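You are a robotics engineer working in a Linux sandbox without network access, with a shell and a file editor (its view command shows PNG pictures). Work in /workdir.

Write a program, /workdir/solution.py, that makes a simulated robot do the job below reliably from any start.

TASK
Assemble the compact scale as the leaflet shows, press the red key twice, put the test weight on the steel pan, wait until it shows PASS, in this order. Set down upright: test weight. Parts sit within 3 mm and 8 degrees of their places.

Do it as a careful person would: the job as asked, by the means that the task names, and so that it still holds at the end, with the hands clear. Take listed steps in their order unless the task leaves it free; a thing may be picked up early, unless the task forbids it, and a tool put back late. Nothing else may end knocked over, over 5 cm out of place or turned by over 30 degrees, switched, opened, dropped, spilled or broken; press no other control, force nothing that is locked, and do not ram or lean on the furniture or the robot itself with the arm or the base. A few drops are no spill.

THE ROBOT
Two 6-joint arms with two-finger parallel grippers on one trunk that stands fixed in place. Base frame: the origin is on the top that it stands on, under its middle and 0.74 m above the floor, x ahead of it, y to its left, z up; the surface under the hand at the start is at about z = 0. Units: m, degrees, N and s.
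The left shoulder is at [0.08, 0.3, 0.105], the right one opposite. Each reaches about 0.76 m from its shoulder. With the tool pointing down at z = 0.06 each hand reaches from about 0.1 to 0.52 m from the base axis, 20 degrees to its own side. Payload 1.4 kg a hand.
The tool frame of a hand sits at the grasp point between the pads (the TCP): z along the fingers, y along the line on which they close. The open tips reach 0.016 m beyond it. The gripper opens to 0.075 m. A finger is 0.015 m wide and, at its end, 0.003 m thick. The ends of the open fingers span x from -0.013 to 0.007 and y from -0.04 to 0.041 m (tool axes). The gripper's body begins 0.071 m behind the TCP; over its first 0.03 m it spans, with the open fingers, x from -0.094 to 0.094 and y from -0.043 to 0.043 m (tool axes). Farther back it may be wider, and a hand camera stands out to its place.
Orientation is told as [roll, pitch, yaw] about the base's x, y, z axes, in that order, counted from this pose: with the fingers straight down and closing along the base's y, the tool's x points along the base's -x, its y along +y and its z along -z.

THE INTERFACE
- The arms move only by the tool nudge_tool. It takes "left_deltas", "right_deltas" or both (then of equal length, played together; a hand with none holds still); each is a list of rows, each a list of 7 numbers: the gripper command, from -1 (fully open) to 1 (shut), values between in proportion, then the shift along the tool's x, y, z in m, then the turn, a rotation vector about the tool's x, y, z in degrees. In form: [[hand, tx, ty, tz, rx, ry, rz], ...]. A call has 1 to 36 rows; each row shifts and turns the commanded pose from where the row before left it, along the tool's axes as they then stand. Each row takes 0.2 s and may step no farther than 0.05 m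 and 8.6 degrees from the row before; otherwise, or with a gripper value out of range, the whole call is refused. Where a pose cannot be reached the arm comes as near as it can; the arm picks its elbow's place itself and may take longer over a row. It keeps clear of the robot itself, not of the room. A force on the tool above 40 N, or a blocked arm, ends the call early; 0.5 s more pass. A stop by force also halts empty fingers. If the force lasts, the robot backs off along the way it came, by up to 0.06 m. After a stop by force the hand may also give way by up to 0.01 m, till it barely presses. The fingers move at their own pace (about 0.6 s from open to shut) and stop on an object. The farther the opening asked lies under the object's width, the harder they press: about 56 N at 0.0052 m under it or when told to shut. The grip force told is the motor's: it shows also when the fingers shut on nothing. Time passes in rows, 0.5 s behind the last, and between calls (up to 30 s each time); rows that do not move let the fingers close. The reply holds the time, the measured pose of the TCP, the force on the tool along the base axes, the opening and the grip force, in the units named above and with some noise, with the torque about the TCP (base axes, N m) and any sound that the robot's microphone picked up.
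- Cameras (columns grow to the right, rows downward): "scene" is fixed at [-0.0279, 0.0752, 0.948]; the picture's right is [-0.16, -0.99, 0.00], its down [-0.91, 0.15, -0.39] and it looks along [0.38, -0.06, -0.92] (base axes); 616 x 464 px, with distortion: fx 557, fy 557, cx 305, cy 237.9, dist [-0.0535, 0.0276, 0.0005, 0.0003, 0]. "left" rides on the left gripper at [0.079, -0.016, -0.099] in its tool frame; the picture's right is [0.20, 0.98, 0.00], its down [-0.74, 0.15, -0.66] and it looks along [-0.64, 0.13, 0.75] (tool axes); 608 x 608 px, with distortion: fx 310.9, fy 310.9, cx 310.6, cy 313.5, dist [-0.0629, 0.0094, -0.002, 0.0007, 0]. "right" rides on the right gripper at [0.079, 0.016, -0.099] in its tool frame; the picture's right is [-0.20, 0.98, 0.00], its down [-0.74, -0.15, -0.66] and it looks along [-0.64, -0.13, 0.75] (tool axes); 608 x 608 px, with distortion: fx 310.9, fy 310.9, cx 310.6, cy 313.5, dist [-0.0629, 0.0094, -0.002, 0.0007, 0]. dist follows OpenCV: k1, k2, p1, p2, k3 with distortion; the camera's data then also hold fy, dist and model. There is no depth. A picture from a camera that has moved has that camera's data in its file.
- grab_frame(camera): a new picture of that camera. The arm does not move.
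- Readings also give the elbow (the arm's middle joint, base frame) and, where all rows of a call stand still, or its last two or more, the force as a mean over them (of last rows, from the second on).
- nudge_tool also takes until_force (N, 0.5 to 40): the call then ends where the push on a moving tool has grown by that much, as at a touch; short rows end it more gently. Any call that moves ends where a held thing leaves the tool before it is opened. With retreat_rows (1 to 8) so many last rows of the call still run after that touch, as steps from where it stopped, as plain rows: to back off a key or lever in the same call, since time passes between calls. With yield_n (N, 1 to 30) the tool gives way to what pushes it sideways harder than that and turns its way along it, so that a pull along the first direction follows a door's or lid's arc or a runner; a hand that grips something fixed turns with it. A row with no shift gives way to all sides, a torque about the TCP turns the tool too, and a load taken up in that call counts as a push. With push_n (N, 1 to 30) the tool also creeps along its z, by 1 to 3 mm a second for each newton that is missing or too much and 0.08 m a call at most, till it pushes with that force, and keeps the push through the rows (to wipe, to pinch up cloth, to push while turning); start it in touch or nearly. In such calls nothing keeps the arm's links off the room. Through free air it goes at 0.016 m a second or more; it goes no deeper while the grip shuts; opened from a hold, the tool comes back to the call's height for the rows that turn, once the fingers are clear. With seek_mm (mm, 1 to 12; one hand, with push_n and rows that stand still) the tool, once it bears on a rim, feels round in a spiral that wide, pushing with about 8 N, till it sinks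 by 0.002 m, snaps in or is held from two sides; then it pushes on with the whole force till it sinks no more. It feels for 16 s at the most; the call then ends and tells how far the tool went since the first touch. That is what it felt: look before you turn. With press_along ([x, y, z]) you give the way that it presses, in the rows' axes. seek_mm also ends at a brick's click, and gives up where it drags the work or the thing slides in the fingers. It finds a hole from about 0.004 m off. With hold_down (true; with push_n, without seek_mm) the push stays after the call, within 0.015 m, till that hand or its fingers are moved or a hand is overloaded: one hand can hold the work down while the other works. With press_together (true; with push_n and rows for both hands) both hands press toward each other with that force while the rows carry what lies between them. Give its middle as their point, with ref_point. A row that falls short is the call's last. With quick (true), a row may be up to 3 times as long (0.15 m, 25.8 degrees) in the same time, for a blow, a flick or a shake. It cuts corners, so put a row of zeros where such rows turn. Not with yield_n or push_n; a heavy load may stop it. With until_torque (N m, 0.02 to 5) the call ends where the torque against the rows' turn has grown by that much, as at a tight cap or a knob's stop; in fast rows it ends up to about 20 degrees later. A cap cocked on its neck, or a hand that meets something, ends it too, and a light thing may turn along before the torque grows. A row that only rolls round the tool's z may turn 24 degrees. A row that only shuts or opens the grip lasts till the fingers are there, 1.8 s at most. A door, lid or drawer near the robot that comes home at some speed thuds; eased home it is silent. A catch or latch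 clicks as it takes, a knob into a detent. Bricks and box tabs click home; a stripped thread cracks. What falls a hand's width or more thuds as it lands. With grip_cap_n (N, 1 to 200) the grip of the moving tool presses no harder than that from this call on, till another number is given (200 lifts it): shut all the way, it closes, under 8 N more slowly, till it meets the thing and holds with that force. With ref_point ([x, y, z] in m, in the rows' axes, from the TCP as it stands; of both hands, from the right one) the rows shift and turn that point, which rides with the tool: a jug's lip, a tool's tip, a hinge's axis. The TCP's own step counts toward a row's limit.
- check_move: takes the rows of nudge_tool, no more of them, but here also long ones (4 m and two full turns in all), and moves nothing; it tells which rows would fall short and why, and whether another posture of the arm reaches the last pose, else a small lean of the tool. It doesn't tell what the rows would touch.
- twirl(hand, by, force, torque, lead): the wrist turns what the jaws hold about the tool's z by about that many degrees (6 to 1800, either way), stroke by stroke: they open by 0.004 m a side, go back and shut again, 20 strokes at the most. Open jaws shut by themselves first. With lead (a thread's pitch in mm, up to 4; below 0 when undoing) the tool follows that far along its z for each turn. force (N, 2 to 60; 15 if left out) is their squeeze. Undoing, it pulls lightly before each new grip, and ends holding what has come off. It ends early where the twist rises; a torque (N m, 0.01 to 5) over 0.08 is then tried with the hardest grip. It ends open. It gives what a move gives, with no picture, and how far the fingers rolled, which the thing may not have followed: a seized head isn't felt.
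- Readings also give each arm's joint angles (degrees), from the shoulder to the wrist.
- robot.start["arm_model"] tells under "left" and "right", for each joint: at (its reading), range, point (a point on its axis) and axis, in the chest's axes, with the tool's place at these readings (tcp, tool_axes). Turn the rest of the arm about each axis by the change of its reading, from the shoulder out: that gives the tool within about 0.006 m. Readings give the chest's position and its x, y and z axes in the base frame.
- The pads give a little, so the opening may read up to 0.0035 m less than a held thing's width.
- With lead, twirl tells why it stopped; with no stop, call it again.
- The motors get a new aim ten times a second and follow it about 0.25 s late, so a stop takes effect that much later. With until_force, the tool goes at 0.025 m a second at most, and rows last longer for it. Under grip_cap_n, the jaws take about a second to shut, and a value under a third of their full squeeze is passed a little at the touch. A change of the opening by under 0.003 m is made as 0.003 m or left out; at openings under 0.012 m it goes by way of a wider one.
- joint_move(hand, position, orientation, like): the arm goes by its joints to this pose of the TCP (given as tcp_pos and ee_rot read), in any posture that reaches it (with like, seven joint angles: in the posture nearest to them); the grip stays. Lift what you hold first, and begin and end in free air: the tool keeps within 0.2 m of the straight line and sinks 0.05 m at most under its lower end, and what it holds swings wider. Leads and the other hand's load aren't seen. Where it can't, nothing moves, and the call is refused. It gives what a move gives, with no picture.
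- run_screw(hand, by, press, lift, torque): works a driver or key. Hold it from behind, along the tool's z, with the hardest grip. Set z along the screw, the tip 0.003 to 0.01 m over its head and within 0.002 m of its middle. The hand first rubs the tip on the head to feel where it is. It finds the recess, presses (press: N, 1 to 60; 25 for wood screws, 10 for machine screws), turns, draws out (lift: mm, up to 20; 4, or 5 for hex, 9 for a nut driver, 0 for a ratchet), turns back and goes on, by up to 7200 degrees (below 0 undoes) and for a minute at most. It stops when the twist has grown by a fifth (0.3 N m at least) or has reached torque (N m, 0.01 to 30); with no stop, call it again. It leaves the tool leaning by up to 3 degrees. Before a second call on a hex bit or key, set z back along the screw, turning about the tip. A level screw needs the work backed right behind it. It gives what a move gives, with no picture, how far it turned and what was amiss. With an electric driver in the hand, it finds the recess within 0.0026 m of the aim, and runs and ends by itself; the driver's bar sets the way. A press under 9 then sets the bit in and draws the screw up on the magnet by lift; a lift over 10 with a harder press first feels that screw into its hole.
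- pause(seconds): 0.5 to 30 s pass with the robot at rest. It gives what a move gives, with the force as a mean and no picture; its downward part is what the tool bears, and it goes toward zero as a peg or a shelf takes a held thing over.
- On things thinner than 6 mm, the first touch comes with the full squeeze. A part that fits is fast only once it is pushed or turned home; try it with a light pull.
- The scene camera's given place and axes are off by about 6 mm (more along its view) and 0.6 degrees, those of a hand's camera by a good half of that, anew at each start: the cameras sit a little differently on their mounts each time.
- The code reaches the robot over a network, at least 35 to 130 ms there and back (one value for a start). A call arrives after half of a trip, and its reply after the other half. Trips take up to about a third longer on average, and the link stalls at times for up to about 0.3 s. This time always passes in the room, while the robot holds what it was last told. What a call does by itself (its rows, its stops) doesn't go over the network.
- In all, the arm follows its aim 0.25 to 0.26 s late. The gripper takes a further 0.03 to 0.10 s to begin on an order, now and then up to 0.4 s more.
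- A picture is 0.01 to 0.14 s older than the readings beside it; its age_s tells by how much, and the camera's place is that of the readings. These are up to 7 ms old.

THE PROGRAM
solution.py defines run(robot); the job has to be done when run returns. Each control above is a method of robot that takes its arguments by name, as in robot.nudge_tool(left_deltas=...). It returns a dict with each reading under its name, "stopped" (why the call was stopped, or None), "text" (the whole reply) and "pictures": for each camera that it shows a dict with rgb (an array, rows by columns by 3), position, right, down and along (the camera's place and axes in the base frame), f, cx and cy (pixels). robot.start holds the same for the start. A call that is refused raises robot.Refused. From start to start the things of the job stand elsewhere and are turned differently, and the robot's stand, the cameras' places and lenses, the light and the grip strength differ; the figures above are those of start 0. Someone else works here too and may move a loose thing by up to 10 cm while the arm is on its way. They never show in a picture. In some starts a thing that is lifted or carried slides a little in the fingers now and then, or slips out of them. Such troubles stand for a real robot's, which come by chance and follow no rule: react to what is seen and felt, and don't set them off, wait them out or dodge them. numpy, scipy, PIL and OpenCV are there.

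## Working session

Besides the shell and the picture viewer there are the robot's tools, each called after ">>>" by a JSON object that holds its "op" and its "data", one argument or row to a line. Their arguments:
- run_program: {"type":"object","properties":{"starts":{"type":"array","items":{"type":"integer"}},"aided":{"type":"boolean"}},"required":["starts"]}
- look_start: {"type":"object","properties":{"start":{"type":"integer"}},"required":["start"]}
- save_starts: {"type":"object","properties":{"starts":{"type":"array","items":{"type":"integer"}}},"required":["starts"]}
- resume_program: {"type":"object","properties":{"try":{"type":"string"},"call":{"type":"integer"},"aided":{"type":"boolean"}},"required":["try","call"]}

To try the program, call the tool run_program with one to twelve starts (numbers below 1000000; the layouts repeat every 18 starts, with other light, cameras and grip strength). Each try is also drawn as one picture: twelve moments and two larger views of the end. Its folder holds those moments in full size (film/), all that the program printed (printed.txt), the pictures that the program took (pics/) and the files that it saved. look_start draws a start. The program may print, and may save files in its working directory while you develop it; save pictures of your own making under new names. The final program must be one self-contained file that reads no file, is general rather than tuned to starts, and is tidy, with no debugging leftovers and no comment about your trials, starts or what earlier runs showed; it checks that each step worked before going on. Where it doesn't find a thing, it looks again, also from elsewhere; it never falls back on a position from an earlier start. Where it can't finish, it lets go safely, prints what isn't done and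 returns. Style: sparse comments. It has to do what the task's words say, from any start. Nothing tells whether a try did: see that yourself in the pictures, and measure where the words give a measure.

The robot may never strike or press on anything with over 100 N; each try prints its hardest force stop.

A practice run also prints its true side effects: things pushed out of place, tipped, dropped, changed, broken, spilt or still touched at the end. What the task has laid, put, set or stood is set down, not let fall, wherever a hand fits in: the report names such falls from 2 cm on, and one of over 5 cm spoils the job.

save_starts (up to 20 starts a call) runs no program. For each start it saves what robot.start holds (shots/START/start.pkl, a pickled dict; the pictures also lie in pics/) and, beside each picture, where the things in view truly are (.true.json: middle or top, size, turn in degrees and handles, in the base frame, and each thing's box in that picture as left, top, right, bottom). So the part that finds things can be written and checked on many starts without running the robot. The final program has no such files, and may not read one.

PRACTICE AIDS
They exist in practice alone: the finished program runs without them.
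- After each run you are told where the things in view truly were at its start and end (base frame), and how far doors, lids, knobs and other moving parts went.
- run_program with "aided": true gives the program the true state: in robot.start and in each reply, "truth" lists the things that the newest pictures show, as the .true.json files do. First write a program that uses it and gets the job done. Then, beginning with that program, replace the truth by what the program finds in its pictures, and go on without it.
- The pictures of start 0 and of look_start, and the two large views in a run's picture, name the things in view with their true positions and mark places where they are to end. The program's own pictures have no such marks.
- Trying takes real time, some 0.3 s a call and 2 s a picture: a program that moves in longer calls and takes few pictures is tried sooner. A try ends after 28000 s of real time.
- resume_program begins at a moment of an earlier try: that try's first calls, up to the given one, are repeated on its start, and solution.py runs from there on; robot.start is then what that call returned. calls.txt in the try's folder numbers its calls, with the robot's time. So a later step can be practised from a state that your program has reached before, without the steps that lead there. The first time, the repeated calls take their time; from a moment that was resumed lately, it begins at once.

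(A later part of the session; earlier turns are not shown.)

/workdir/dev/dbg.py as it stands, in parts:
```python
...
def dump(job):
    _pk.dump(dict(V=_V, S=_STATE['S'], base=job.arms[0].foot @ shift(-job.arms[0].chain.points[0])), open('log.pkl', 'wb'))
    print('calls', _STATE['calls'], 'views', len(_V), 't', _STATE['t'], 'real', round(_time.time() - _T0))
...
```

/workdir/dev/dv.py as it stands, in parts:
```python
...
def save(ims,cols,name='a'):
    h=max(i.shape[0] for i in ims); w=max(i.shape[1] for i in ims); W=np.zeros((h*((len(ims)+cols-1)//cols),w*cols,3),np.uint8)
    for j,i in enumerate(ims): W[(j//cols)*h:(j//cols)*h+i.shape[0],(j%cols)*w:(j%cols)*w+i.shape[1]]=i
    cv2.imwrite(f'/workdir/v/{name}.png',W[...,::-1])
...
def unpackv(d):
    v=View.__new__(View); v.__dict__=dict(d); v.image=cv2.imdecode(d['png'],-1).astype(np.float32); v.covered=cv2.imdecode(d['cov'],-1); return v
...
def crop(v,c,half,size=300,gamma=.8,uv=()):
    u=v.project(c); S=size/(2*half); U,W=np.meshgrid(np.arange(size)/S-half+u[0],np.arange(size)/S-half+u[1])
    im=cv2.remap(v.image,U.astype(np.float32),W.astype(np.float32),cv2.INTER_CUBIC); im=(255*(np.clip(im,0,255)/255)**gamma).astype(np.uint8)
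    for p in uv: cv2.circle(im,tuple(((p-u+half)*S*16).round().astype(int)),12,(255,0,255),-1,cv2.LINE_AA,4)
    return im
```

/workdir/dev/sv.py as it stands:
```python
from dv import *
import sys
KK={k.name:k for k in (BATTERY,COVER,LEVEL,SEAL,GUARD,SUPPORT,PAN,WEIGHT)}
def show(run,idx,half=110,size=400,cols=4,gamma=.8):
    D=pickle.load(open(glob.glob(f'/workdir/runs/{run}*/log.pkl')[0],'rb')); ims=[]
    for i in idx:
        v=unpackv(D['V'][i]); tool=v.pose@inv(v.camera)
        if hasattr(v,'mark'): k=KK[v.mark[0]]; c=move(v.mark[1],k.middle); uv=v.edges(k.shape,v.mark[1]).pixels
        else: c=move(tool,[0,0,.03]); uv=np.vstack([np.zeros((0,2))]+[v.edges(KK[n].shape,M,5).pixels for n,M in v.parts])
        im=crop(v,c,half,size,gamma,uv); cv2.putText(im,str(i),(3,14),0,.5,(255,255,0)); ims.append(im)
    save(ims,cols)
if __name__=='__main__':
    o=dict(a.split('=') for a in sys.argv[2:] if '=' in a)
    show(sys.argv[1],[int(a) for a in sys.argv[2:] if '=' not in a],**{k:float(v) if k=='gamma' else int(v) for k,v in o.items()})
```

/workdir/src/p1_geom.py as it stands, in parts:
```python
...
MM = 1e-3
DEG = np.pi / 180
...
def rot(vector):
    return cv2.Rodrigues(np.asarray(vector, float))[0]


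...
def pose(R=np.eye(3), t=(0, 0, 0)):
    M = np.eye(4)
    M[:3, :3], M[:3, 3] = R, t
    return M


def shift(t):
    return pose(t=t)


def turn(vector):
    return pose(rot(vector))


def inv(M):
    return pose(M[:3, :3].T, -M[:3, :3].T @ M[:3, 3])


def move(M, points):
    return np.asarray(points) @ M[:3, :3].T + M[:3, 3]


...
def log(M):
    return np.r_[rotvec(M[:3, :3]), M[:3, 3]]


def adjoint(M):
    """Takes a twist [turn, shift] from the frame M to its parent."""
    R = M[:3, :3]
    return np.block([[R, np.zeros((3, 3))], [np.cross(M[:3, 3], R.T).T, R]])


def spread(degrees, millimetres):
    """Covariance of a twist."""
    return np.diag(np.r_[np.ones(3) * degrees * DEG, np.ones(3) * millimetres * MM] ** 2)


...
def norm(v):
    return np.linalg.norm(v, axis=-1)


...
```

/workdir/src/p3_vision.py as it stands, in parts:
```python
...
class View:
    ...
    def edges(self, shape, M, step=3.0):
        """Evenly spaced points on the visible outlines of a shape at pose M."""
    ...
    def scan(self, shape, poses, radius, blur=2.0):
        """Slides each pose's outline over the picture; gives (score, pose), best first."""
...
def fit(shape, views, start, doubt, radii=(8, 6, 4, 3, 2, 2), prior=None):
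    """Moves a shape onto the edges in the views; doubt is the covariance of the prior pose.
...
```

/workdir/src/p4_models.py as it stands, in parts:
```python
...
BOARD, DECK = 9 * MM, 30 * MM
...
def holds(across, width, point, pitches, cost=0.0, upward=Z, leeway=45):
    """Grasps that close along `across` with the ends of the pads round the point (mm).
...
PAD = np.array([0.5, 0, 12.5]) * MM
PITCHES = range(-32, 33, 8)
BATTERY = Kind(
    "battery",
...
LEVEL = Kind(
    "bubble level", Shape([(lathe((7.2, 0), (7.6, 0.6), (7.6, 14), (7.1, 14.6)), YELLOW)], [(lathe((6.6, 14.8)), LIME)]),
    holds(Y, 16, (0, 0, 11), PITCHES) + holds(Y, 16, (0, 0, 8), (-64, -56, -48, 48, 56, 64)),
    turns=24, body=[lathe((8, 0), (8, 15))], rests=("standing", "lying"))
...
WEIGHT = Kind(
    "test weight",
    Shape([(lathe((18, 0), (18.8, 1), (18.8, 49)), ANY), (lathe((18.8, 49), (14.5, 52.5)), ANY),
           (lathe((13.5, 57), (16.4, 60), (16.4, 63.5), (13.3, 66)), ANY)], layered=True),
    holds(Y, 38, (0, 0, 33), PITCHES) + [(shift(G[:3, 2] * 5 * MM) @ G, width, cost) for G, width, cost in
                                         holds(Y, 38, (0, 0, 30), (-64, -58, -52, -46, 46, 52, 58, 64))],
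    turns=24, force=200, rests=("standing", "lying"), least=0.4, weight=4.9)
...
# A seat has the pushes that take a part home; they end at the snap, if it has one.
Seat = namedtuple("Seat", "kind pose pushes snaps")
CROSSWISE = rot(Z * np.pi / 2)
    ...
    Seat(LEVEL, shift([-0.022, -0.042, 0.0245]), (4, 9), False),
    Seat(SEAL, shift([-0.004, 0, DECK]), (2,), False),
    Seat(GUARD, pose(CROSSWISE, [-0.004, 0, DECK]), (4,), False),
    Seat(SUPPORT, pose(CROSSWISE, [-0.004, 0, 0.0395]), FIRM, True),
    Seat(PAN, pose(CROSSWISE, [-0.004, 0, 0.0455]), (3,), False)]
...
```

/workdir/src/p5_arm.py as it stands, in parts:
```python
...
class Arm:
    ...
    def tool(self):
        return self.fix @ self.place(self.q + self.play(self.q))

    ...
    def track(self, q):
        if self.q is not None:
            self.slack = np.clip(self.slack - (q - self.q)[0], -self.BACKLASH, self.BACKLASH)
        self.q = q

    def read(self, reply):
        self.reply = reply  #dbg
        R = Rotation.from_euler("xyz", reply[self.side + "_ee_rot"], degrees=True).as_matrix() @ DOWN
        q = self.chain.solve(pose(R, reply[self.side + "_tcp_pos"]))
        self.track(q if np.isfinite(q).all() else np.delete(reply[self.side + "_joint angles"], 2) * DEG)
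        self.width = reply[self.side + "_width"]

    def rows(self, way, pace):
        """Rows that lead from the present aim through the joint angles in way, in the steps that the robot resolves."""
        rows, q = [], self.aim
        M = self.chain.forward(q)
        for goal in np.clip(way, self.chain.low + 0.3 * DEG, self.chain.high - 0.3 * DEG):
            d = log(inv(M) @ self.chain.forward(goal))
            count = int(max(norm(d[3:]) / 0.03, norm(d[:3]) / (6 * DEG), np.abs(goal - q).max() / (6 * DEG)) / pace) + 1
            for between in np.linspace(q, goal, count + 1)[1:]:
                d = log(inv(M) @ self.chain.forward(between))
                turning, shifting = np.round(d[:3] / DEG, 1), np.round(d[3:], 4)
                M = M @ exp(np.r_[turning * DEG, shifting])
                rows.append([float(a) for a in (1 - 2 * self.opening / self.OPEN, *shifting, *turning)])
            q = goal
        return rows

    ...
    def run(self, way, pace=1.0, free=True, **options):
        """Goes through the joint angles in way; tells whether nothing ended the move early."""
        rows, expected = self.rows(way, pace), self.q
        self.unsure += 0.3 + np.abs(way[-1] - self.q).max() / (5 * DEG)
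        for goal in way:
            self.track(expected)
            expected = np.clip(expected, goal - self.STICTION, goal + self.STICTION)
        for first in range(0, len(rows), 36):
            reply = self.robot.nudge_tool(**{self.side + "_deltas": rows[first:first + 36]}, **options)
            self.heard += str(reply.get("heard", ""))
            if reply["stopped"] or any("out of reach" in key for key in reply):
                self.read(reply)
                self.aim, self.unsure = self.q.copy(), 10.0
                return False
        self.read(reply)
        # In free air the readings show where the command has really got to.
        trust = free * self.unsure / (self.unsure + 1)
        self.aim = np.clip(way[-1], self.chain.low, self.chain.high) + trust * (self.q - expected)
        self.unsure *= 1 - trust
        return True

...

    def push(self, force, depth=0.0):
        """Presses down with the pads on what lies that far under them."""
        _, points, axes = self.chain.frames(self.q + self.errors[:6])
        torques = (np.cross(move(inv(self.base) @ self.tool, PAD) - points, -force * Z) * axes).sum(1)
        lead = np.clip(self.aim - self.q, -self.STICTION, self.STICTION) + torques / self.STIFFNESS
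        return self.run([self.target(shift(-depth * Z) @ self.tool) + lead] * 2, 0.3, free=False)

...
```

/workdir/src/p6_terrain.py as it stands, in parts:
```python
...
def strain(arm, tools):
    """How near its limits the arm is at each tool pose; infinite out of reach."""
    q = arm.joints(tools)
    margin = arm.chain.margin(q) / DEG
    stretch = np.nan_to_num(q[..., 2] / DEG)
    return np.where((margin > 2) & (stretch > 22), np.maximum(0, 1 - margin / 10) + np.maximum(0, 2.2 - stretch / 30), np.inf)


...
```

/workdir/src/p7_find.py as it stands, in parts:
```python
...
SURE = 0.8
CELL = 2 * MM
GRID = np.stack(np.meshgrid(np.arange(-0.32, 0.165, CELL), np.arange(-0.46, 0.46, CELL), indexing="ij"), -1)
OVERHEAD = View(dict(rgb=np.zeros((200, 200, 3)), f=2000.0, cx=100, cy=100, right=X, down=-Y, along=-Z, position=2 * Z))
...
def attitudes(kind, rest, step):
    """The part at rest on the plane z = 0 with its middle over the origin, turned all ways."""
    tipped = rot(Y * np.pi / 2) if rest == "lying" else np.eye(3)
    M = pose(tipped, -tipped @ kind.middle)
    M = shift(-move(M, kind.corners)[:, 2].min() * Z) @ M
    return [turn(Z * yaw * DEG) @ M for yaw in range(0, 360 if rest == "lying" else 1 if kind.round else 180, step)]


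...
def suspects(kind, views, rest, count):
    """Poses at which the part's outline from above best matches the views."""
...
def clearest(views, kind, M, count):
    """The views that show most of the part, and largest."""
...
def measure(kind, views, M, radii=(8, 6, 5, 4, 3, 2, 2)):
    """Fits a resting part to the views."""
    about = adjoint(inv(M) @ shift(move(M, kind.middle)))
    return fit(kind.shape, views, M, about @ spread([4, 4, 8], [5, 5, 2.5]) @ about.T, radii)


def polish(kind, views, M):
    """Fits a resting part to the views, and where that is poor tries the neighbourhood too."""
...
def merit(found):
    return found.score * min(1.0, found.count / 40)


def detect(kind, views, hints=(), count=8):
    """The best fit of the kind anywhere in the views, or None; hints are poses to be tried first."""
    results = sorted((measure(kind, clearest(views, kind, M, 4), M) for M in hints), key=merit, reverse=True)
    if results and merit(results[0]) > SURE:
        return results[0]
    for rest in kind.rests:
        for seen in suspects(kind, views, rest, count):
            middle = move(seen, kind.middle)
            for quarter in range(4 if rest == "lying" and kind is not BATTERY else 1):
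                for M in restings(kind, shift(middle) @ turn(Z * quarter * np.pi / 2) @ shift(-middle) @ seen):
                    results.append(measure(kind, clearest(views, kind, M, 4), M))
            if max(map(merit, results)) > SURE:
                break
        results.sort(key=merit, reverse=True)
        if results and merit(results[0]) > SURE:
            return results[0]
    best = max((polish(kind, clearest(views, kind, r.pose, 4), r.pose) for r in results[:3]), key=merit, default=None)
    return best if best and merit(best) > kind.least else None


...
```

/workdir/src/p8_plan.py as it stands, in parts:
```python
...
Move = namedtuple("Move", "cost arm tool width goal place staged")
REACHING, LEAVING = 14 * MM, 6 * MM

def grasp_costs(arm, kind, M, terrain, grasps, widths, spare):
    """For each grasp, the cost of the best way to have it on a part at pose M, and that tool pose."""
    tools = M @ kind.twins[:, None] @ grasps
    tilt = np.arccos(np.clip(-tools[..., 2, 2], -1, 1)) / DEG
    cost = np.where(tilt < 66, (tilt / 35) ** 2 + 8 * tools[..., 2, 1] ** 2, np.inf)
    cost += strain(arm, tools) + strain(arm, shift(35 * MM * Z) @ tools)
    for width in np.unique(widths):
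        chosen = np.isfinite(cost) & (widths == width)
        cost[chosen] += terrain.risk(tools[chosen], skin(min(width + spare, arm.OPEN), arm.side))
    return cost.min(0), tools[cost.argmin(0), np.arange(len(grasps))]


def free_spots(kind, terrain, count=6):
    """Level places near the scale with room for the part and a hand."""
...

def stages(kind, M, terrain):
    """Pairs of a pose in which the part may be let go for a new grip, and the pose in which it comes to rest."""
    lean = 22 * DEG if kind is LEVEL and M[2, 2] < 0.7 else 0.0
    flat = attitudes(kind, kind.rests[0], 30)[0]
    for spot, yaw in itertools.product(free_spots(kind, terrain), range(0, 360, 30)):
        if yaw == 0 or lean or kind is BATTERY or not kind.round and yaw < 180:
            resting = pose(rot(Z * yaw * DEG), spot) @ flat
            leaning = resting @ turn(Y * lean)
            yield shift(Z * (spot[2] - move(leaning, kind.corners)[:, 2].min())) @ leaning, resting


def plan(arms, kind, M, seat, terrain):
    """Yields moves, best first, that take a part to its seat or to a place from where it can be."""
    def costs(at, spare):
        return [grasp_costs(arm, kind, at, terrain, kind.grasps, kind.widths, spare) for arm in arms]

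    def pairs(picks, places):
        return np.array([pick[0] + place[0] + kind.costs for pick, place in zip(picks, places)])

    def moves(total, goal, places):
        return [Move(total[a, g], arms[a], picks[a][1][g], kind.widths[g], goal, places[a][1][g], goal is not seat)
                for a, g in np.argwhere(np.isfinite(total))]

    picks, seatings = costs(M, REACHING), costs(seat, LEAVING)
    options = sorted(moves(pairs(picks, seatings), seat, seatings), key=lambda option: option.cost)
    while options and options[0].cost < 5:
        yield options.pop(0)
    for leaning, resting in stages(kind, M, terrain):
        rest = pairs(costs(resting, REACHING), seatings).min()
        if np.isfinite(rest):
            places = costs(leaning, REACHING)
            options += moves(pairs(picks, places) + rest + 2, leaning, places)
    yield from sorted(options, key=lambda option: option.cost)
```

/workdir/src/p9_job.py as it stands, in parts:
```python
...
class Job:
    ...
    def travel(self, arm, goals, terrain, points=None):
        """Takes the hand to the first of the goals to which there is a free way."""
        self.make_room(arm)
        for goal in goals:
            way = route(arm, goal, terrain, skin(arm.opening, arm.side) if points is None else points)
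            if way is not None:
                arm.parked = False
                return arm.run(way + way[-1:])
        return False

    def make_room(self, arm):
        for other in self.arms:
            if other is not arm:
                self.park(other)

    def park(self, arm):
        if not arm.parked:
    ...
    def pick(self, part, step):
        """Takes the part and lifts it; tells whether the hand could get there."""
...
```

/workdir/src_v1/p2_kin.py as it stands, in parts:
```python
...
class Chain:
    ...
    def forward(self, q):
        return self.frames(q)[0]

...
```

View /workdir/v/a.png

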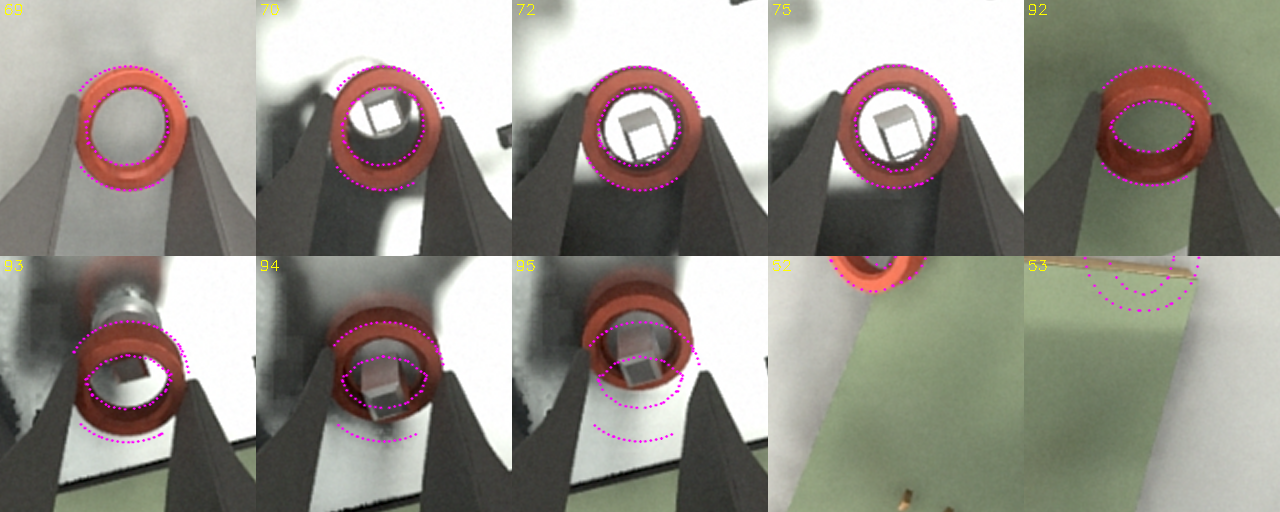

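```bash
cd /workdir/dev; cat > mv.py <<'E'
from sv import *
for f in sorted(glob.glob(f'/workdir/runs/{sys.argv[1]}*/log.pkl')):
    D=pickle.load(open(f,'rb')); last={}; out=[]
    for i,d in enumerate(D['V']):
        for t in d['truth'] or []:
            if t['name'] in ('compact scale','scale job board','leaflet'):
                c=np.array(t['centre'])
                if t['name'] in last and norm(c-last[t['name']])>.0015: out.append('v%d c%d %s %s'%(i,d['call'],t['name'][:7],((c-last[t['name']])/MM).round()))
                if t['name'] not in last or norm(c-last[t['name']])>.0015: last[t['name']]=c
    print(f.split('/')[-2],out)
E
python3 mv.py 02; grep -v align ../runs/025_start1/log.txt | cut -c1-230 | sed -n '1,40p'; tail -12 ../runs/025_start1/log.txt | cut -c1-330
```

```text
021_start9 []
022_start0 []
022_start3 []
023_start0 []
023_start1 []
023_start5 []
023_start6 []
024_start1 []
024_start4 []
024_start5 []
024_start6 []
025_start1 []
025_start10 []
025_start4 []
025_start6 []
025_start7 []
025_start8 []
c3 v0 cal left True 0.95
c6 v1 cal left True 0.95
c9 v2 cal left True 0.95
c12 v3 cal left True 0.94
c15 v4 cal left True 0.94
c35 v10 cal right True 0.99
c38 v11 cal right True 0.96
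c41 v12 cal right True 0.95
c44 v13 cal right True 0.96
c47 v14 cal right True 0.87
c62 v19 found battery 0.98 err[-0.1 0.2 0.9] tilt 0
c62 v19 found battery 0.97 err[-0.1 0.2 0.9] tilt 0
c62 v19 found pan guard 0.89 err[0.0 -0.3 0.7] tilt 0
c62 v19 found dust seal 0.78 err[-0.6 0.1 -0.6] tilt 0
c62 v19 found pan support 0.85 err[0.0 0.0 1.6] tilt 0
c62 v19 found battery cover 0.97 err[0.1 0.4 0.7] tilt 0
c62 v19 found steel pan 0.98 err[0.3 -0.0 -0.7] tilt 0
c62 v19 found bubble level 0.96 err[0.5 0.5 0.3] tilt 90
c62 v19 found test weight 0.70 err[-0.1 -0.2 0.9] tilt 0
c70 v21 inspect battery 0.00 0 [0.3 0.3 0.2] err[54.3 62.5 1.1] tilt 123
c70 v21 ASTRAY the battery is not where it was
c102 v31 found battery 0.97 err[-0.2 0.4 0.7] tilt 0
c102 v31 found battery 0.88 err[0.2 0.6 0.9] tilt 123
c102 v31 found pan guard 0.91 err[0.1 -0.3 1.0] tilt 0
c102 v31 found dust seal 0.86 err[-0.2 0.5 -0.3] tilt 0
c102 v31 found pan support 0.79 err[-0.3 -0.3 1.4] tilt 0
c102 v31 found battery cover 0.98 err[-0.6 0.0 1.3] tilt 0
c102 v31 found steel pan 1.00 err[0.7 -0.1 -1.4] tilt 0
c102 v31 found bubble level 0.90 err[0.5 1.0 -0.1] tilt 90
c102 v31 found test weight 0.73 err[274.3 66.1 -22.5] tilt 0
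c110 v33 inspect battery 0.96 186 [-0.1 -0.2 -0.0] err[0.2 0.3 0.9] tilt 123
c110 v33 inspect dust seal 0.94 148 [-0.3 -1.1 -0.5] err[-0.4 -0.7 -0.8] tilt 0
c110 v33 inspect bubble level 0.74 28 [-0.3 0.2 -0.0] err[0.2 1.2 -0.1] tilt 90
c110 v33 PLAN battery left 2.05 False 0.01 [79.5 -0.4 37.0] [-0.0 0.0 -1.0]
c116 v34 hover True 0.92 86 [-0.5 0.3 0.1] [1.5 0.1 -0.0]
c117 v34 down [0.1 -0.2 0.0 -0.4 -0.8 -0.5]
c118 v34 shut 12.90 14.00 32.50
c121 v36 held True 0.77 0.89 39 [-0.0 -0.5 -0.1 -0.2 0.1 -0.1] 12.90 err[-1.1 0.7 1.0] tilt 128
c125 v37   wide 0.69 31 0.69 31 [0.0 -0.2 0.0 -0.2 0.3 -0.2]
c125 v37 held True 0.94 0.69 31 [0.0 -0.2 0.0 -0.2 0.3 -0.2] 12.90 err[-0.3 0.7 1.9] tilt 123
c229 v60 PLAN bubble level left 5.56 True 0.02 [-44.0 -166.0 12.0] [0.0 -0.5 -0.8]
c234 v60    align [0.3 0.9 -0.1] [-0.0 -0.1 -0.2]
c235 v61 hover True 0.94 67 [0.2 -0.4 0.2] [-0.5 -0.8 1.0]
c236 v61    align [0.1 -0.4 -0.7] [0.1 0.1 -0.1]
c236 v61 down [0.1 0.1 0.0 0.1 0.1 0.8]
c237 v61 shut 14.70 16.00 33.20
c240 v63 held True 0.97 0.94 31 [-0.0 0.9 -0.0 0.2 -0.2 0.1] 14.70 err[0.2 0.9 0.3] tilt 90
c242 v63 !! nudge_tool None [('left hand out of reach, approached as far as the arm can', 'row 21 (row 21: the arm would meet the other arm; short by 0.026 m and 0.0 degrees)')]
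c242 v63 SAYS ['left hand out of reach, approached as far as the arm can: row 21 (row 21: the arm would meet the other arm; short by 0.026 m and 0.0 degrees)'] []
c244 v64 held True 0.95 0.94 31 [-0.1 1.0 -0.1 0.3 -0.3 0.2] 14.70 err[0.0 -0.5 0.9] tilt 23
c251 v64    align [-0.1 0.4 0.6] [-0.1 0.1 0.1]
c253 v64 aside [10.0 104.0 12.0]
```

```bash
cd /workdir/dev; python3 - <<'E'
from sv import *
D=pickle.load(open('/workdir/runs/025_start1/log.pkl','rb'))
print(D['S'])
for i in (0,5,10,19,20,21,22,26,31,40,60):
    d=D['V'][i]; print(i,d['call'],[(t['name'][:14],(np.array(t['centre'])/MM).round().astype(int).tolist()) for t in d['truth'] if t['name'][:4] in('comp','scal','test','penl')])
print([(n,(M[:3,3]/MM).round()) for n,M in D['V'][20]['parts']])
print([(n,(M[:3,3]/MM).round()) for n,M in D['V'][33]['parts']])
E
```

```text
[0.318 0.002 0.   ]
0 3 [('penlight batte', [323, 240, 16]), ('penlight batte', [192, 256, 16]), ('test weight', [222, -233, 42]), ('compact scale', [318, 2, 30]), ('scale job boar', [318, 2, 12])]
5 18 [('penlight batte', [323, 240, 16]), ('penlight batte', [192, 256, 16]), ('test weight', [222, -233, 42]), ('compact scale', [318, 2, 30]), ('scale job boar', [318, 2, 12])]
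10 35 [('penlight batte', [323, 240, 16]), ('penlight batte', [192, 256, 16]), ('test weight', [222, -233, 42]), ('compact scale', [318, 2, 30]), ('scale job boar', [318, 2, 12])]
19 62 [('penlight batte', [323, 240, 16]), ('penlight batte', [192, 256, 16]), ('test weight', [222, -233, 42]), ('compact scale', [318, 2, 30]), ('scale job boar', [318, 2, 12])]
20 67 [('penlight batte', [269, 178, 16]), ('penlight batte', [192, 256, 16]), ('test weight', [222, -233, 42]), ('compact scale', [318, 2, 30]), ('scale job boar', [318, 2, 12])]
21 70 [('penlight batte', [269, 178, 16]), ('penlight batte', [192, 256, 16]), ('test weight', [222, -233, 42]), ('compact scale', [318, 2, 30]), ('scale job boar', [318, 2, 12])]
22 73 [('penlight batte', [269, 178, 16]), ('penlight batte', [192, 256, 16]), ('test weight', [222, -233, 42]), ('compact scale', [318, 2, 30]), ('scale job boar', [318, 2, 12])]
26 85 [('penlight batte', [269, 178, 16]), ('penlight batte', [192, 256, 16]), ('test weight', [222, -233, 42]), ('compact scale', [318, 2, 30]), ('scale job boar', [318, 2, 12])]
31 102 [('penlight batte', [269, 178, 16]), ('penlight batte', [192, 256, 16]), ('test weight', [222, -233, 42]), ('compact scale', [318, 2, 30]), ('scale job boar', [318, 2, 12])]
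40 138 [('penlight batte', [397, 2, 36]), ('penlight batte', [192, 256, 16]), ('test weight', [222, -233, 42]), ('compact scale', [318, 2, 30]), ('scale job boar', [318, 2, 12])]
60 229 [('penlight batte', [398, 1, 36]), ('penlight batte', [375, 1, 36]), ('test weight', [222, -233, 42]), ('compact scale', [318, 2, 30]), ('scale job boar', [318, 2, 12])]
[('battery', array([  5., 238.,  17.])), ('battery', array([-126.,  254.,   17.])), ('pan guard', array([  16., -229.,   10.])), ('dust seal', array([-133.,  157.,    9.])), ('pan support', array([ -53., -103.,   11.])), ('battery cover', array([ 70., 115.,  10.])), ('steel pan', array([  45., -125.,    8.])), ('bubble level', array([-62., 264.,   8.])), ('test weight', array([ -96., -235.,   10.]))]
[('battery', array([-126.,  254.,   17.])), ('battery', array([-49., 177.,  17.])), ('pan guard', array([  16., -229.,   10.])), ('dust seal', array([-132.,  158.,    9.])), ('pan support', array([ -53., -103.,   11.])), ('battery cover', array([ 69., 115.,  10.])), ('steel pan', array([  46., -125.,    8.])), ('bubble level', array([-61., 265.,   8.])), ('test weight', array([ 177., -202.,   20.]))]
```

View /workdir/runs/025_start1/film.png

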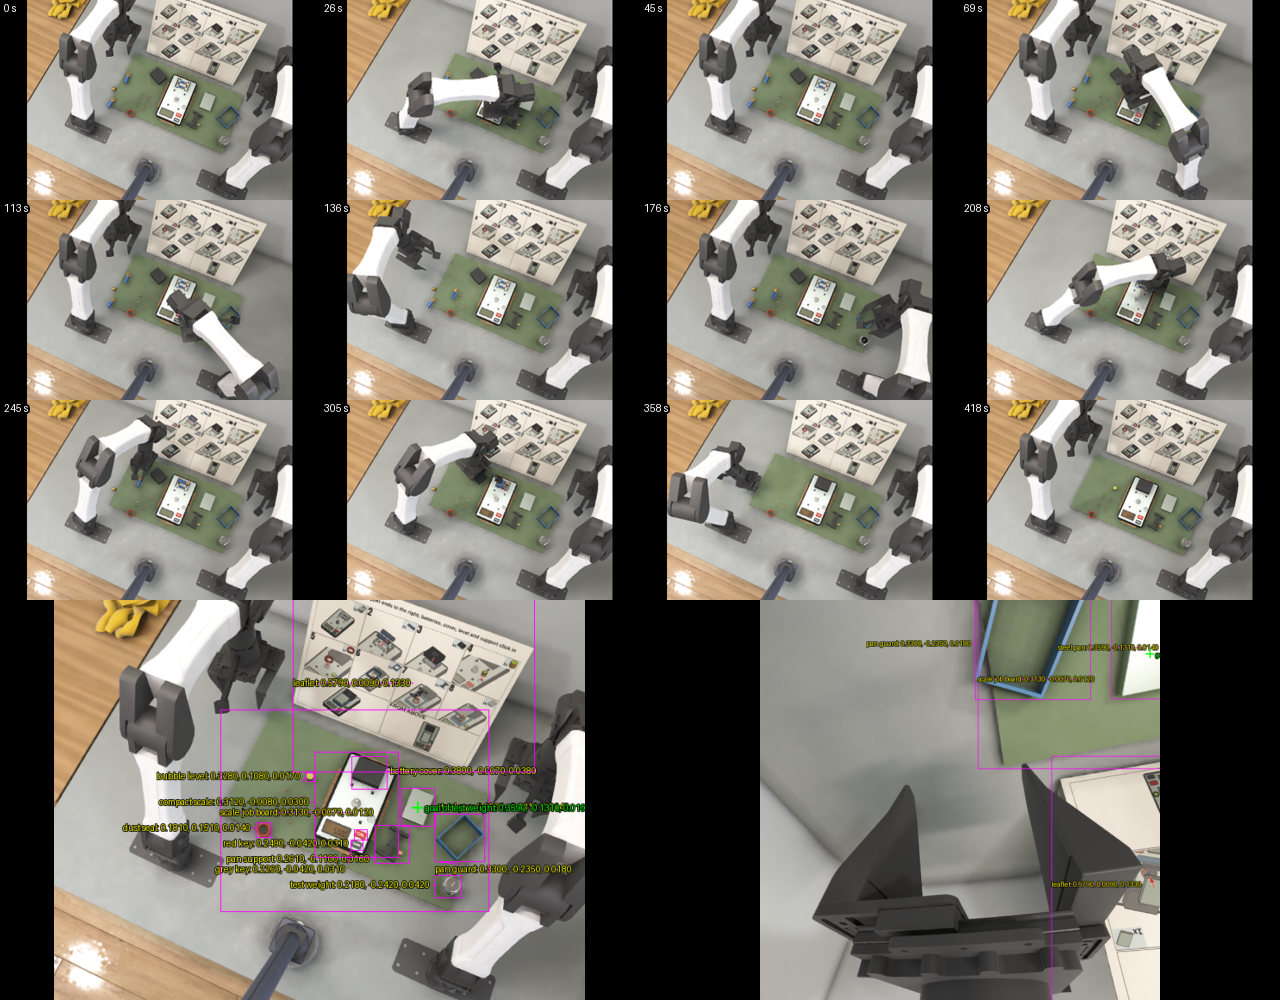

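```bash
cd /workdir/dev; sed -n '238,262p' ../runs/025_start1/calls.txt; python3 - <<'E'
from sv import *
D=pickle.load(open('/workdir/runs/025_start1/log.pkl','rb'))
print(len(D['V']))
for i in range(60,len(D['V'])):
    d=D['V'][i]; print(i,d['call'],d['side'],(d['joints']/DEG).round(),((d['pose']@inv(d['camera']))[:3,3]/MM).round(),[(t['name'][:14],(np.array(t['centre'])/MM).round().astype(int).tolist()) for t in d['truth'] if t['name'][:4] in('comp','scal','bubb')])
ims=[]
for i in (63,64): ims.append(unpackv(D['V'][i]).image.astype(np.uint8))
Vs=[unpackv(d) for d in D['V'][22:32]]
n,M=[p for p in D['V'][33]['parts'] if p[0]=='test weight'][0]; print(M.round(3))
for v in clearest(Vs,WEIGHT,M,4): ims.append(crop(v,move(M,WEIGHT.middle),110,304,.8,v.edges(WEIGHT.shape,M).pixels))
n,M=[p for p in D['V'][20]['parts'] if p[0]=='test weight'][0]
for v in clearest(Vs,WEIGHT,M,4): ims.append(crop(v,move(M,WEIGHT.middle),110,304,.8,v.edges(WEIGHT.shape,M).pixels))
ims=[cv2.resize(i,(304,304)) for i in ims]
save(ims,4)
E
```

```text
238 358.2 s grab_frame
239 360.1 s nudge_tool
240 360.2 s grab_frame
241 360.7 s check_move
242 365.5 s nudge_tool
243 366.0 s check_move
244 366.5 s grab_frame
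245 374.5 s nudge_tool
246 382.3 s nudge_tool
247 390.1 s nudge_tool
248 397.9 s nudge_tool
249 405.7 s nudge_tool
250 407.9 s nudge_tool
251 409.2 s nudge_tool
252 410.4 s nudge_tool
253 411.4 s nudge_tool
254 412.4 s nudge_tool
255 414.0 s nudge_tool
256 414.1 s check_move
257 417.5 s nudge_tool
65
60 229 left [ 21.  -7. 126.  55. 104.  -1.] [-42. 261.  62.] [('bubble level', [256, 273, 8]), ('compact scale', [318, 2, 30]), ('scale job boar', [318, 2, 12])]
61 235 left [ -10.  -12.  136.   61.   58. -102.] [-62. 277.  37.] [('bubble level', [256, 273, 8]), ('compact scale', [318, 2, 30]), ('scale job boar', [318, 2, 12])]
62 238 left [ -10.   -9.  139.   56.   58. -104.] [-61. 278.  19.] [('bubble level', [257, 273, 8]), ('compact scale', [318, 2, 30]), ('scale job boar', [318, 2, 12])]
63 240 left [ -10.  -12.  135.   63.   58. -103.] [-61. 277.  45.] [('bubble level', [257, 272, 34]), ('compact scale', [318, 2, 30]), ('scale job boar', [318, 2, 12])]
64 244 left [  81.   46.   58.   68.  123. -102.] [ -49. -164.   91.] [('bubble level', [276, -162, 80]), ('compact scale', [318, 2, 30]), ('scale job boar', [318, 2, 12])]
[[-0.001 -0.999  0.034  0.177]
 [-0.014  0.034  0.999 -0.202]
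 [-1.     0.001 -0.014  0.02 ]
 [ 0.     0.     0.     1.   ]]
```

View /workdir/v/a.png

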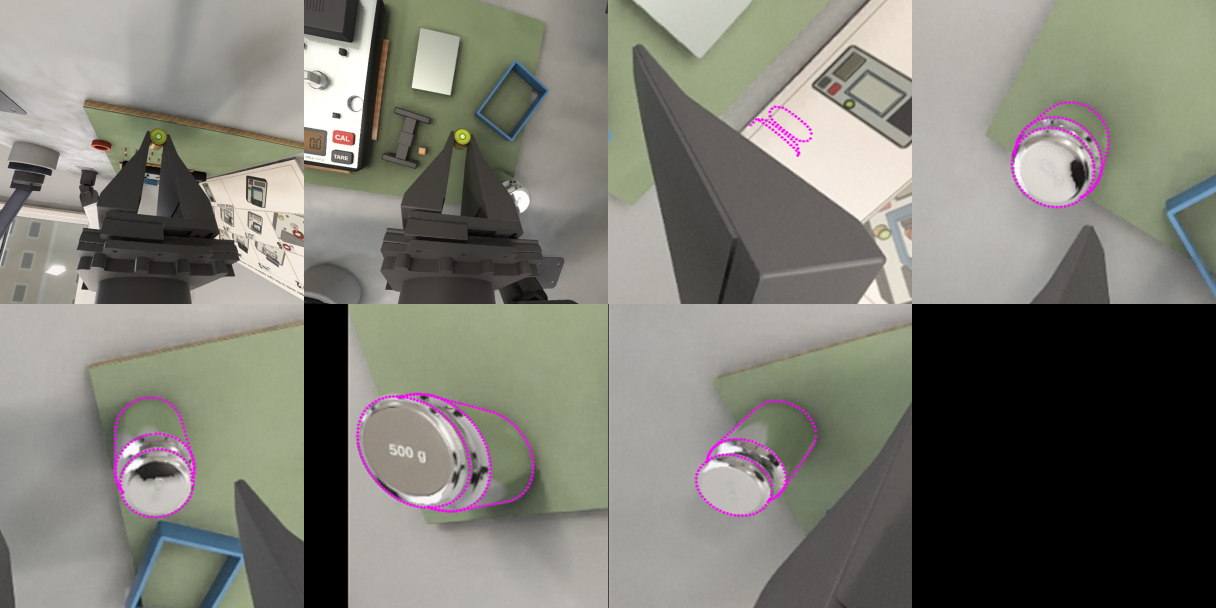

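```bash
cd /workdir/dev; cat > s4.py <<'E'
from sv import *
from multiprocessing import Pool
def cov(grasp,degs,mms,slides=()):
    C=spread(degs,mms)
    for g in slides: C[3:,3:]+=np.outer(g,g)
    A=adjoint(grasp@shift(PAD)); return A@C@A.T
def work(f):
    D=pickle.load(open(f,'rb')); out=[]; last=-5
    for i,d in enumerate(D['V']):
        if 'mark' not in d or 'taken' not in d: continue
        k=KK[d['mark'][0]]; v=unpackv(d); tool=v.pose@inv(v.camera)
        if i!=last+1:
            r=unpackv(D['V'][i-1]); rt=r.pose@inv(r.camera); taken=d['taken']
            g0=-rt[2,:3]*[1,0,1]
            C=cov(taken,[.7,1.5,.7],[.3,.6,.3],[np.cross(g0,Y)*1.2*MM])
            f0=fit(k.shape,[r],rt@inv(taken),C); ref=inv(f0.pose)@rt if f0.score>.3 else taken
        last=i
        ts=[t for t in d['truth'] if t['name'].endswith(k.name)]
        if not ts or not d.get('known'): continue
        M=d['mark'][1]; t=min(ts,key=lambda t:norm(t['centre']-D['S']-move(M,k.middle))); c=t['centre']-D['S']
        g=-tool[2,:3]*[1,0,1]; res=[(move(M,k.middle)-c)/MM]; sc=[]
        for base,s,lat in ((taken,2.5,.6),(ref,2.5,.4),(ref,1.5,.4),(ref,2.5,.8)):
            F=fit(k.shape,[v],tool@inv(base),cov(base,[.7,1.5,.7],[lat,.5,lat],[g*s*MM*.7,g0*s*MM*.7]))
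            res.append((move(F.pose,k.middle)-c)/MM); sc.append(F.score)
        res.append((move(tool@inv(ref),k.middle)-c)/MM)
        out.append((f.split('/')[-2],i,k.name,np.array(res),sc,f0.score,np.arccos(-g[2]*-1/norm(g))/DEG*np.sign(g[0])))
    return out
if __name__=='__main__':
    R=sum(Pool(4).map(work,sorted(glob.glob('/workdir/runs/02[345]*/log.pkl'))),[])
    pickle.dump(R,open('/tmp/s4.pkl','wb'))
    for n in KK:
        A=np.array([r[3] for r in R if r[2]==n and norm(r[3][-1])<8])
        if len(A): print(n,len(A),'lat rms',np.sqrt((norm(A[...,:2])**2).mean(0)).round(2),'lat max',norm(A[...,:2]).max(0).round(1),'z mean',A[...,2].mean(0).round(1),'z sd',A[...,2].std(0).round(1))
E
nproc; time python3 s4.py
```

```text
2
battery 83 lat rms [0.76 0.73 0.75 0.75 0.76 0.75] lat max [1.6 1.6 1.7 1.7 1.9 1.7] z mean [0.8 1.  0.9 0.9 1.  0.8] z sd [0.6 0.6 0.6 0.6 0.6 0.7]
battery cover 36 lat rms [0.93 1.   0.86 0.86 1.05 0.82] lat max [2.  2.2 1.7 1.7 2.3 1.8] z mean [0.1 0.2 0.1 0.1 0.3 0.2] z sd [0.5 0.6 0.6 0.6 0.7 0.4]
bubble level 30 lat rms [0.77 0.76 0.73 0.73 0.71 0.76] lat max [1.6 1.8 1.5 1.5 1.5 1.5] z mean [0.4 0.5 0.5 0.4 0.5 0.4] z sd [0.5 0.6 0.6 0.5 0.6 0.5]
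dust seal 46 lat rms [0.7  0.71 0.77 0.74 0.87 1.1 ] lat max [1.4 1.4 1.5 1.4 1.9 2.3] z mean [ 0.5 -0.6 -0.7 -0.6 -0.9  0.6] z sd [1.1 0.7 0.6 0.5 0.7 1.3]
pan guard 16 lat rms [0.62 0.62 0.6  0.6  0.62 0.65] lat max [1.  1.  1.  1.  1.  1.1] z mean [1.1 1.  1.  1.  1.  1.1] z sd [0.2 0.2 0.2 0.2 0.2 0.2]
pan support 14 lat rms [0.89 0.9  0.88 0.87 1.03 0.9 ] lat max [1.7 1.6 1.7 1.7 2.  1.7] z mean [1.4 1.5 1.5 1.3 1.8 1.5] z sd [0.4 0.8 0.7 0.4 1.3 0.4]
steel pan 39 lat rms [1.59 0.7  0.69 0.69 0.69 0.76] lat max [2.6 1.4 1.6 1.6 1.5 1.7] z mean [1.8 0.5 0.6 0.7 0.5 2.2] z sd [1.4 0.8 0.9 1.  0.9 1.7]
test weight 19 lat rms [1.   0.96 1.01 1.01 0.97 1.07] lat max [2.5 1.9 2.2 2.2 1.8 2.5] z mean [ 0.1 -0.3 -0.2 -0.2 -0.2  0.3] z sd [0.9 1.2 1.3 1.2 1.3 1. ]
real	0m14.613s
user	0m25.341s
sys	0m1.138s
```

```bash
cd /workdir/runs; for d in 01[5-9]* 02*; do [ -f $d/log.txt ] && awk -v d=$d '/ PLAN (bubble|test)/{printf "%s %s %s st=%s z=%s %s %s | ", $4,$6,$7,$8,$(NF-2),$(NF-1),$NF; on=1} on&&/ held False/{printf "unk "} on&&/ aside /{printf "aside "} on&&/ASTRAY/{printf "ASTRAY "} / DONE (bubble|test)/{printf "DONE\n   "; on=0} END{print d}' $d/log.txt; done | cut -c1-260 | grep -v '^ *0..\_start[0-9]*$'; cat ../dev/d3.py
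```

```text
bubble right 0.73 st=False z=[-0.0 -0.0 -1.0] | ASTRAY bubble right 0.72 st=False z=[-0.0 -0.0 -1.0] | test right 0.12 st=False z=[-0.0 -0.1 -1.0] | 016_start2
bubble left 0.00 st=False z=[-0.0 -0.0 -1.0] | DONE
   test left 0.50 st=False z=[-0.1 -0.1 -1.0] | DONE
bubble left 0.53 st=False z=[0.3 0.1 -1.0] | DONE
   test right 4.44 st=False z=[0.7 0.0 -0.7] | test right 4.80 st=False z=[0.6 0.0 -0.8] | test right 5.31 st=False z=[0.5 0.0 -0.8] | test left 5.38 st=False z=[0.6 -0.2 -0.8] | test left 5.89 st=False z=[0.6 -0.2 -0.8] | unk unk unk DONE
bubble right 5.14 st=True z=[0.7 0.0 -0.7] | bubble right 5.14 st=True z=[0.7 0.0 -0.7] | bubble right 5.14 st=True z=[0.7 0.0 -0.7] | bubble right 5.14 st=True z=[0.7 0.0 -0.7] | bubble right 5.14 st=True z=[0.7 0.0 -0.7] | bubble right 5.14 st=True z=[0.7 0.
bubble left 5.69 st=True z=[0.0 -0.5 -0.8] | aside bubble left 0.37 st=False z=[-0.0 -0.0 -1.0] | DONE
bubble right 4.62 st=True z=[0.7 0.0 -0.7] | bubble right 4.62 st=True z=[0.7 0.0 -0.7] | bubble right 4.62 st=True z=[0.7 0.0 -0.7] | bubble right 4.62 st=True z=[0.7 0.0 -0.7] | bubble right 4.62 st=True z=[0.7 0.0 -0.7] | bubble right 4.62 st=True z=[0.7 0.
   test right 0.12 st=False z=[-0.1 0.0 -1.0] | DONE
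bubble left 5.56 st=True z=[0.0 -0.5 -0.8] | aside 025_start1
bubble left 0.38 st=False z=[0.1 0.0 -1.0] | DONE
bubble left 0.78 st=False z=[0.1 -0.0 -1.0] | DONE
   test right 4.83 st=False z=[0.1 0.5 -0.8] | unk unk unk unk test left 0.41 st=False z=[0.3 0.1 -1.0] | DONE
bubble right 5.91 st=True z=[0.3 0.3 -0.9] | 025_start6
bubble right 0.13 st=False z=[-0.0 -0.0 -1.0] | DONE
   test right 0.30 st=False z=[0.1 0.1 -1.0] | DONE
bubble left 0.37 st=False z=[0.1 -0.1 -1.0] | DONE
   test right 0.10 st=False z=[-0.0 0.1 -1.0] | DONE
from sv import *
import sys
def datasets(pats):
    for r in pats:
        for f in sorted(glob.glob(f'/workdir/runs/{r}/log.pkl')):
            D=pickle.load(open(f,'rb')); D['name']=f.split('/')[-2]
            if 'things' in D: V=[unpackv(d) for d in D['V'] if d['tag']!='close']; T=D['things']
            else:
                V=[unpackv(d) for d in D['V'][:20]]; T=[t for v in V[::-1] for t in (v.truth or [])]
            yield D,V,T
if __name__=='__main__':
  for D,V,T in datasets(sys.argv[1:]):
    clutter=[BODY,*FITTINGS,*PEGS,*[move(D['base'],c) for c in STAND]]; sol=[]; t0=time.time(); print(D['name'],end=': ')
    for k in sorted([s.kind for s in ASSEMBLY+[WEIGHING]],key=Job.ORDER.index):
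        r=detect(k,[v.without(clutter+sol,1) for v in V])
        if r is None: print(k.name,'NONE',end=' | '); continue
        c=move(r.pose,k.middle); sol+=[move(r.pose,s) for s in k.solids]
        ts=[t for t in T if t['name'].endswith(k.name)]
        e=min([norm(t['centre']-D['S']-c) for t in ts])/MM if ts else -1
        print(f"{k.name.split()[-1][:3]} {r.score:.2f} {e:.1f}",end=' | ')
    print(round(time.time()-t0),flush=True)grep: warning: stray \ before _
```

```bash
cd /workdir; rm -rf src_v2; cp -r src src_v2; python3 - <<'E'
import re
def sub(f,a,b,n=1):
    s=open('src/'+f).read(); assert s.count(a)>=1,(f,a); assert n==0 or s.count(a)==n,(f,a,s.count(a)); open('src/'+f,'w').write(s.replace(a,b))
# rows
sub('p5_arm.py','''            d = log(inv(M) @ self.chain.forward(goal))
            count = int(max(norm(d[3:]) / 0.03, norm(d[:3]) / (6 * DEG), np.abs(goal - q).max() / (6 * DEG)) / pace) + 1
''','''            path = [self.chain.forward(between) for between in np.linspace(q, goal, 7)]
            d = np.array([log(inv(a) @ b) for a, b in zip(path, path[1:])]) * 6
            count = int(max(*norm(d[:, 3:]) / 0.032, *norm(d[:, :3]) / (6.5 * DEG), *np.abs(goal - q) / (6 * DEG)) / pace) + 1
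''')
sub('p5_arm.py','''        rows, expected = self.rows(way, pace), self.q
        self.unsure += 0.3 + np.abs(way[-1] - self.q).max() / (5 * DEG)
        for goal in way:
            self.track(expected)
            expected = np.clip(expected, goal - self.STICTION, goal + self.STICTION)
        for first in range(0, len(rows), 36):
''','''        rows = self.rows(way, pace)
        for first in range(0, len(rows), 36):
''')
sub('p5_arm.py','''                return False
        self.read(reply)
''','''                return False
        self.unsure += 0.3 + np.abs(way[-1] - self.q).max() / (5 * DEG)
        expected = self.q
        for goal in way:
            self.track(expected)
            expected = np.clip(expected, goal - self.STICTION, goal + self.STICTION)
        self.read(reply)
''')
sub('p5_arm.py','def push(self, force, depth=0.0):','def push(self, force, depth=0.0, pace=0.3):')
sub('p5_arm.py','+ lead] * 2, 0.3, free=False)','+ lead] * 2, pace, free=False)')
# strain
sub('p6_terrain.py','''    """How near its limits the arm is at each tool pose; infinite out of reach."""
''','''    """How near its limits, or the other arm, the arm is at each tool pose; infinite out of reach."""
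''')
sub('p6_terrain.py','''    return np.where((margin > 2) & (stretch > 22), np.maximum(0, 1 - margin / 10) + np.maximum(0, 2.2 - stretch / 30), np.inf)
''','''    outermost = np.array([[0, 0, 0, 1], [*arm.mount[:3, 3], 1], [*arm.chain.wrist, 1]])
    across = (tools[..., 1, :] @ outermost.T * -np.sign(arm.foot[1, 3])).max(-1)
    cost = np.maximum(0, 1 - margin / 10) + np.maximum(0, 2.2 - stretch / 30) + np.maximum(0, across - 0.13) / 0.03
    return np.where((margin > 2) & (stretch > 22) & (across < 0.2), cost, np.inf)
''')
# models
sub('p4_models.py','''    holds(Y, 16, (0, 0, 11), PITCHES) + holds(Y, 16, (0, 0, 8), (-64, -56, -48, 48, 56, 64)),''',
'''    holds(Y, 16, (0, 0, 11), PITCHES) + holds(Y, 16, (0, 0, 8), (-64, -56, -48, 48, 56, 64) + ASKEW),''')
sub('p4_models.py','''                                         holds(Y, 38, (0, 0, 30), (-64, -58, -52, -46, 46, 52, 58, 64))],''',
'''                                         holds(Y, 38, (0, 0, 30), (-64, -58, -52, -46, 46, 52, 58, 64) + ASKEW)],''')
sub('p4_models.py','''PITCHES = range(-32, 33, 8)
''','''PITCHES, ASKEW = range(-32, 33, 8), (-106, -90, -76, 76, 90, 106)
''')
sub('p4_models.py','''Seat = namedtuple("Seat", "kind pose pushes snaps")''','''Seat = namedtuple("Seat", "kind pose pushes snaps tolerance", defaults=[2.5 * MM])''')
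sub('p4_models.py','''(2,), False)

# A finger''','''(2,), False, 6 * MM)

# A finger''')
# plan
sub('p8_plan.py','def grasp_costs(arm, kind, M, terrain, grasps, widths, spare):','def grasp_costs(arm, kind, M, terrain, grasps, widths, spare, steepest=66):')
sub('p8_plan.py','tilt < 66,','tilt < steepest,')
s=open('src/p8_plan.py').read(); i=s.index('def stages(')
s=s[:i]+'''def stages(kind, M, terrain):
    """Pairs of a pose in which the part may be let go for a new grip, and the pose in which it comes to rest."""
    spots = free_spots(kind, terrain)
    for rest in kind.rests if M[2, 2] < 0.7 else kind.rests[:1]:
        lean = 22 * DEG if kind is LEVEL and rest == "standing" and M[2, 2] < 0.7 else 0.0
        flat = attitudes(kind, rest, 30)[0]
        turned = 360 if lean or rest == "lying" else 1 if kind.round else 180
        for spot, yaw in itertools.product(spots, range(0, turned, 30)):
            resting = pose(rot(Z * yaw * DEG), spot) @ flat
            leaning = resting @ turn(Y * lean)
            yield shift(Z * (spot[2] - move(leaning, kind.corners)[:, 2].min())) @ leaning, resting


def plan(arms, kind, M, seat, terrain):
    """Yields moves, best first, that take a part to its seat or to a place from where it can be."""
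    def costs(at, spare, steepest=66):
        found = [grasp_costs(arm, kind, at, terrain, kind.grasps, kind.widths, spare, steepest) for arm in arms]
        return np.array([cost for cost, _ in found]), [tools for _, tools in found]

    def moves(onward, goal, places):
        total = picking + kind.costs + onward
        return [Move(total[a, g], arms[a], picks[a][g], kind.widths[g], goal, places[a][g], goal is not seat)
                for a, g in np.argwhere(np.isfinite(total))]

    # Finishing is the cost, for each arm and grasp, of all that follows the pick.
    (picking, picks), (finishing, places) = costs(M, REACHING), costs(seat, LEAVING, 42)
    options = sorted(moves(finishing, seat, places), key=lambda option: option.cost)
    while options and options[0].cost < 5:
        yield options.pop(0)
    for leaning, resting in stages(kind, M, terrain):
        rest = (costs(resting, REACHING)[0] + kind.costs + finishing).min() + 2
        if np.isfinite(rest):
            placing, places = costs(leaning, REACHING)
            options += moves(placing + rest, leaning, places)
            finishing = np.minimum(finishing, placing + rest)
    yield from sorted(options, key=lambda option: option.cost)
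'''
open('src/p8_plan.py','w').write(s)
# find
sub('p7_find.py','''    if results and merit(results[0]) > SURE:
        return results[0]
    for rest in kind.rests:
        for seen in suspects(kind, views, rest, count):
''','''    if results and merit(results[0]) > kind.least + 0.15:
        return results[0]
    for rest in kind.rests:
        for seen in suspects(kind, views, rest, count):
''')
sub('p7_find.py','np.arange(-0.32, 0.165, CELL)','np.arange(-0.32, 0.15, CELL)')
sub('p7_find.py','''    return best if best and merit(best) > kind.least else None
''','''    return best if best and merit(best) > kind.least and clearest(views, kind, best.pose, 1) else None


def detect_on_scale(kind, views):
    """The best fit of the kind on top of the scale, or None."""
    places = itertools.product((-0.075, -0.025, 0.025, 0.075), (-0.025, 0.025), (DECK, DECK + 12 * MM))
    poses = [shift(place) @ M for place in places for rest in kind.rests for M in attitudes(kind, rest, 20)]
    results = [measure(kind, views, M, (12, 10, 8, 6, 5, 4, 3, 2, 2)) for _, M in views[0].scan(kind.shape, poses, 40, 2.5)[:12]]
    best = max((polish(kind, views, r.pose) for r in sorted(results, key=merit)[-3:]), key=merit, default=None)
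    return best if best and merit(best) > kind.least else None
''')
E
sed -n '/def survey/,/def inspect/p' src/p9_job.py | head -5
```

```text
    def survey(self):
        """Finds all loose parts anew."""
        before, self.loose, self.unseen, views, missing = self.loose, [], True, [], list(self.todo)
        for attempt in range(3):
            for arm, sign in zip(self.arms, (1, -1)):
```

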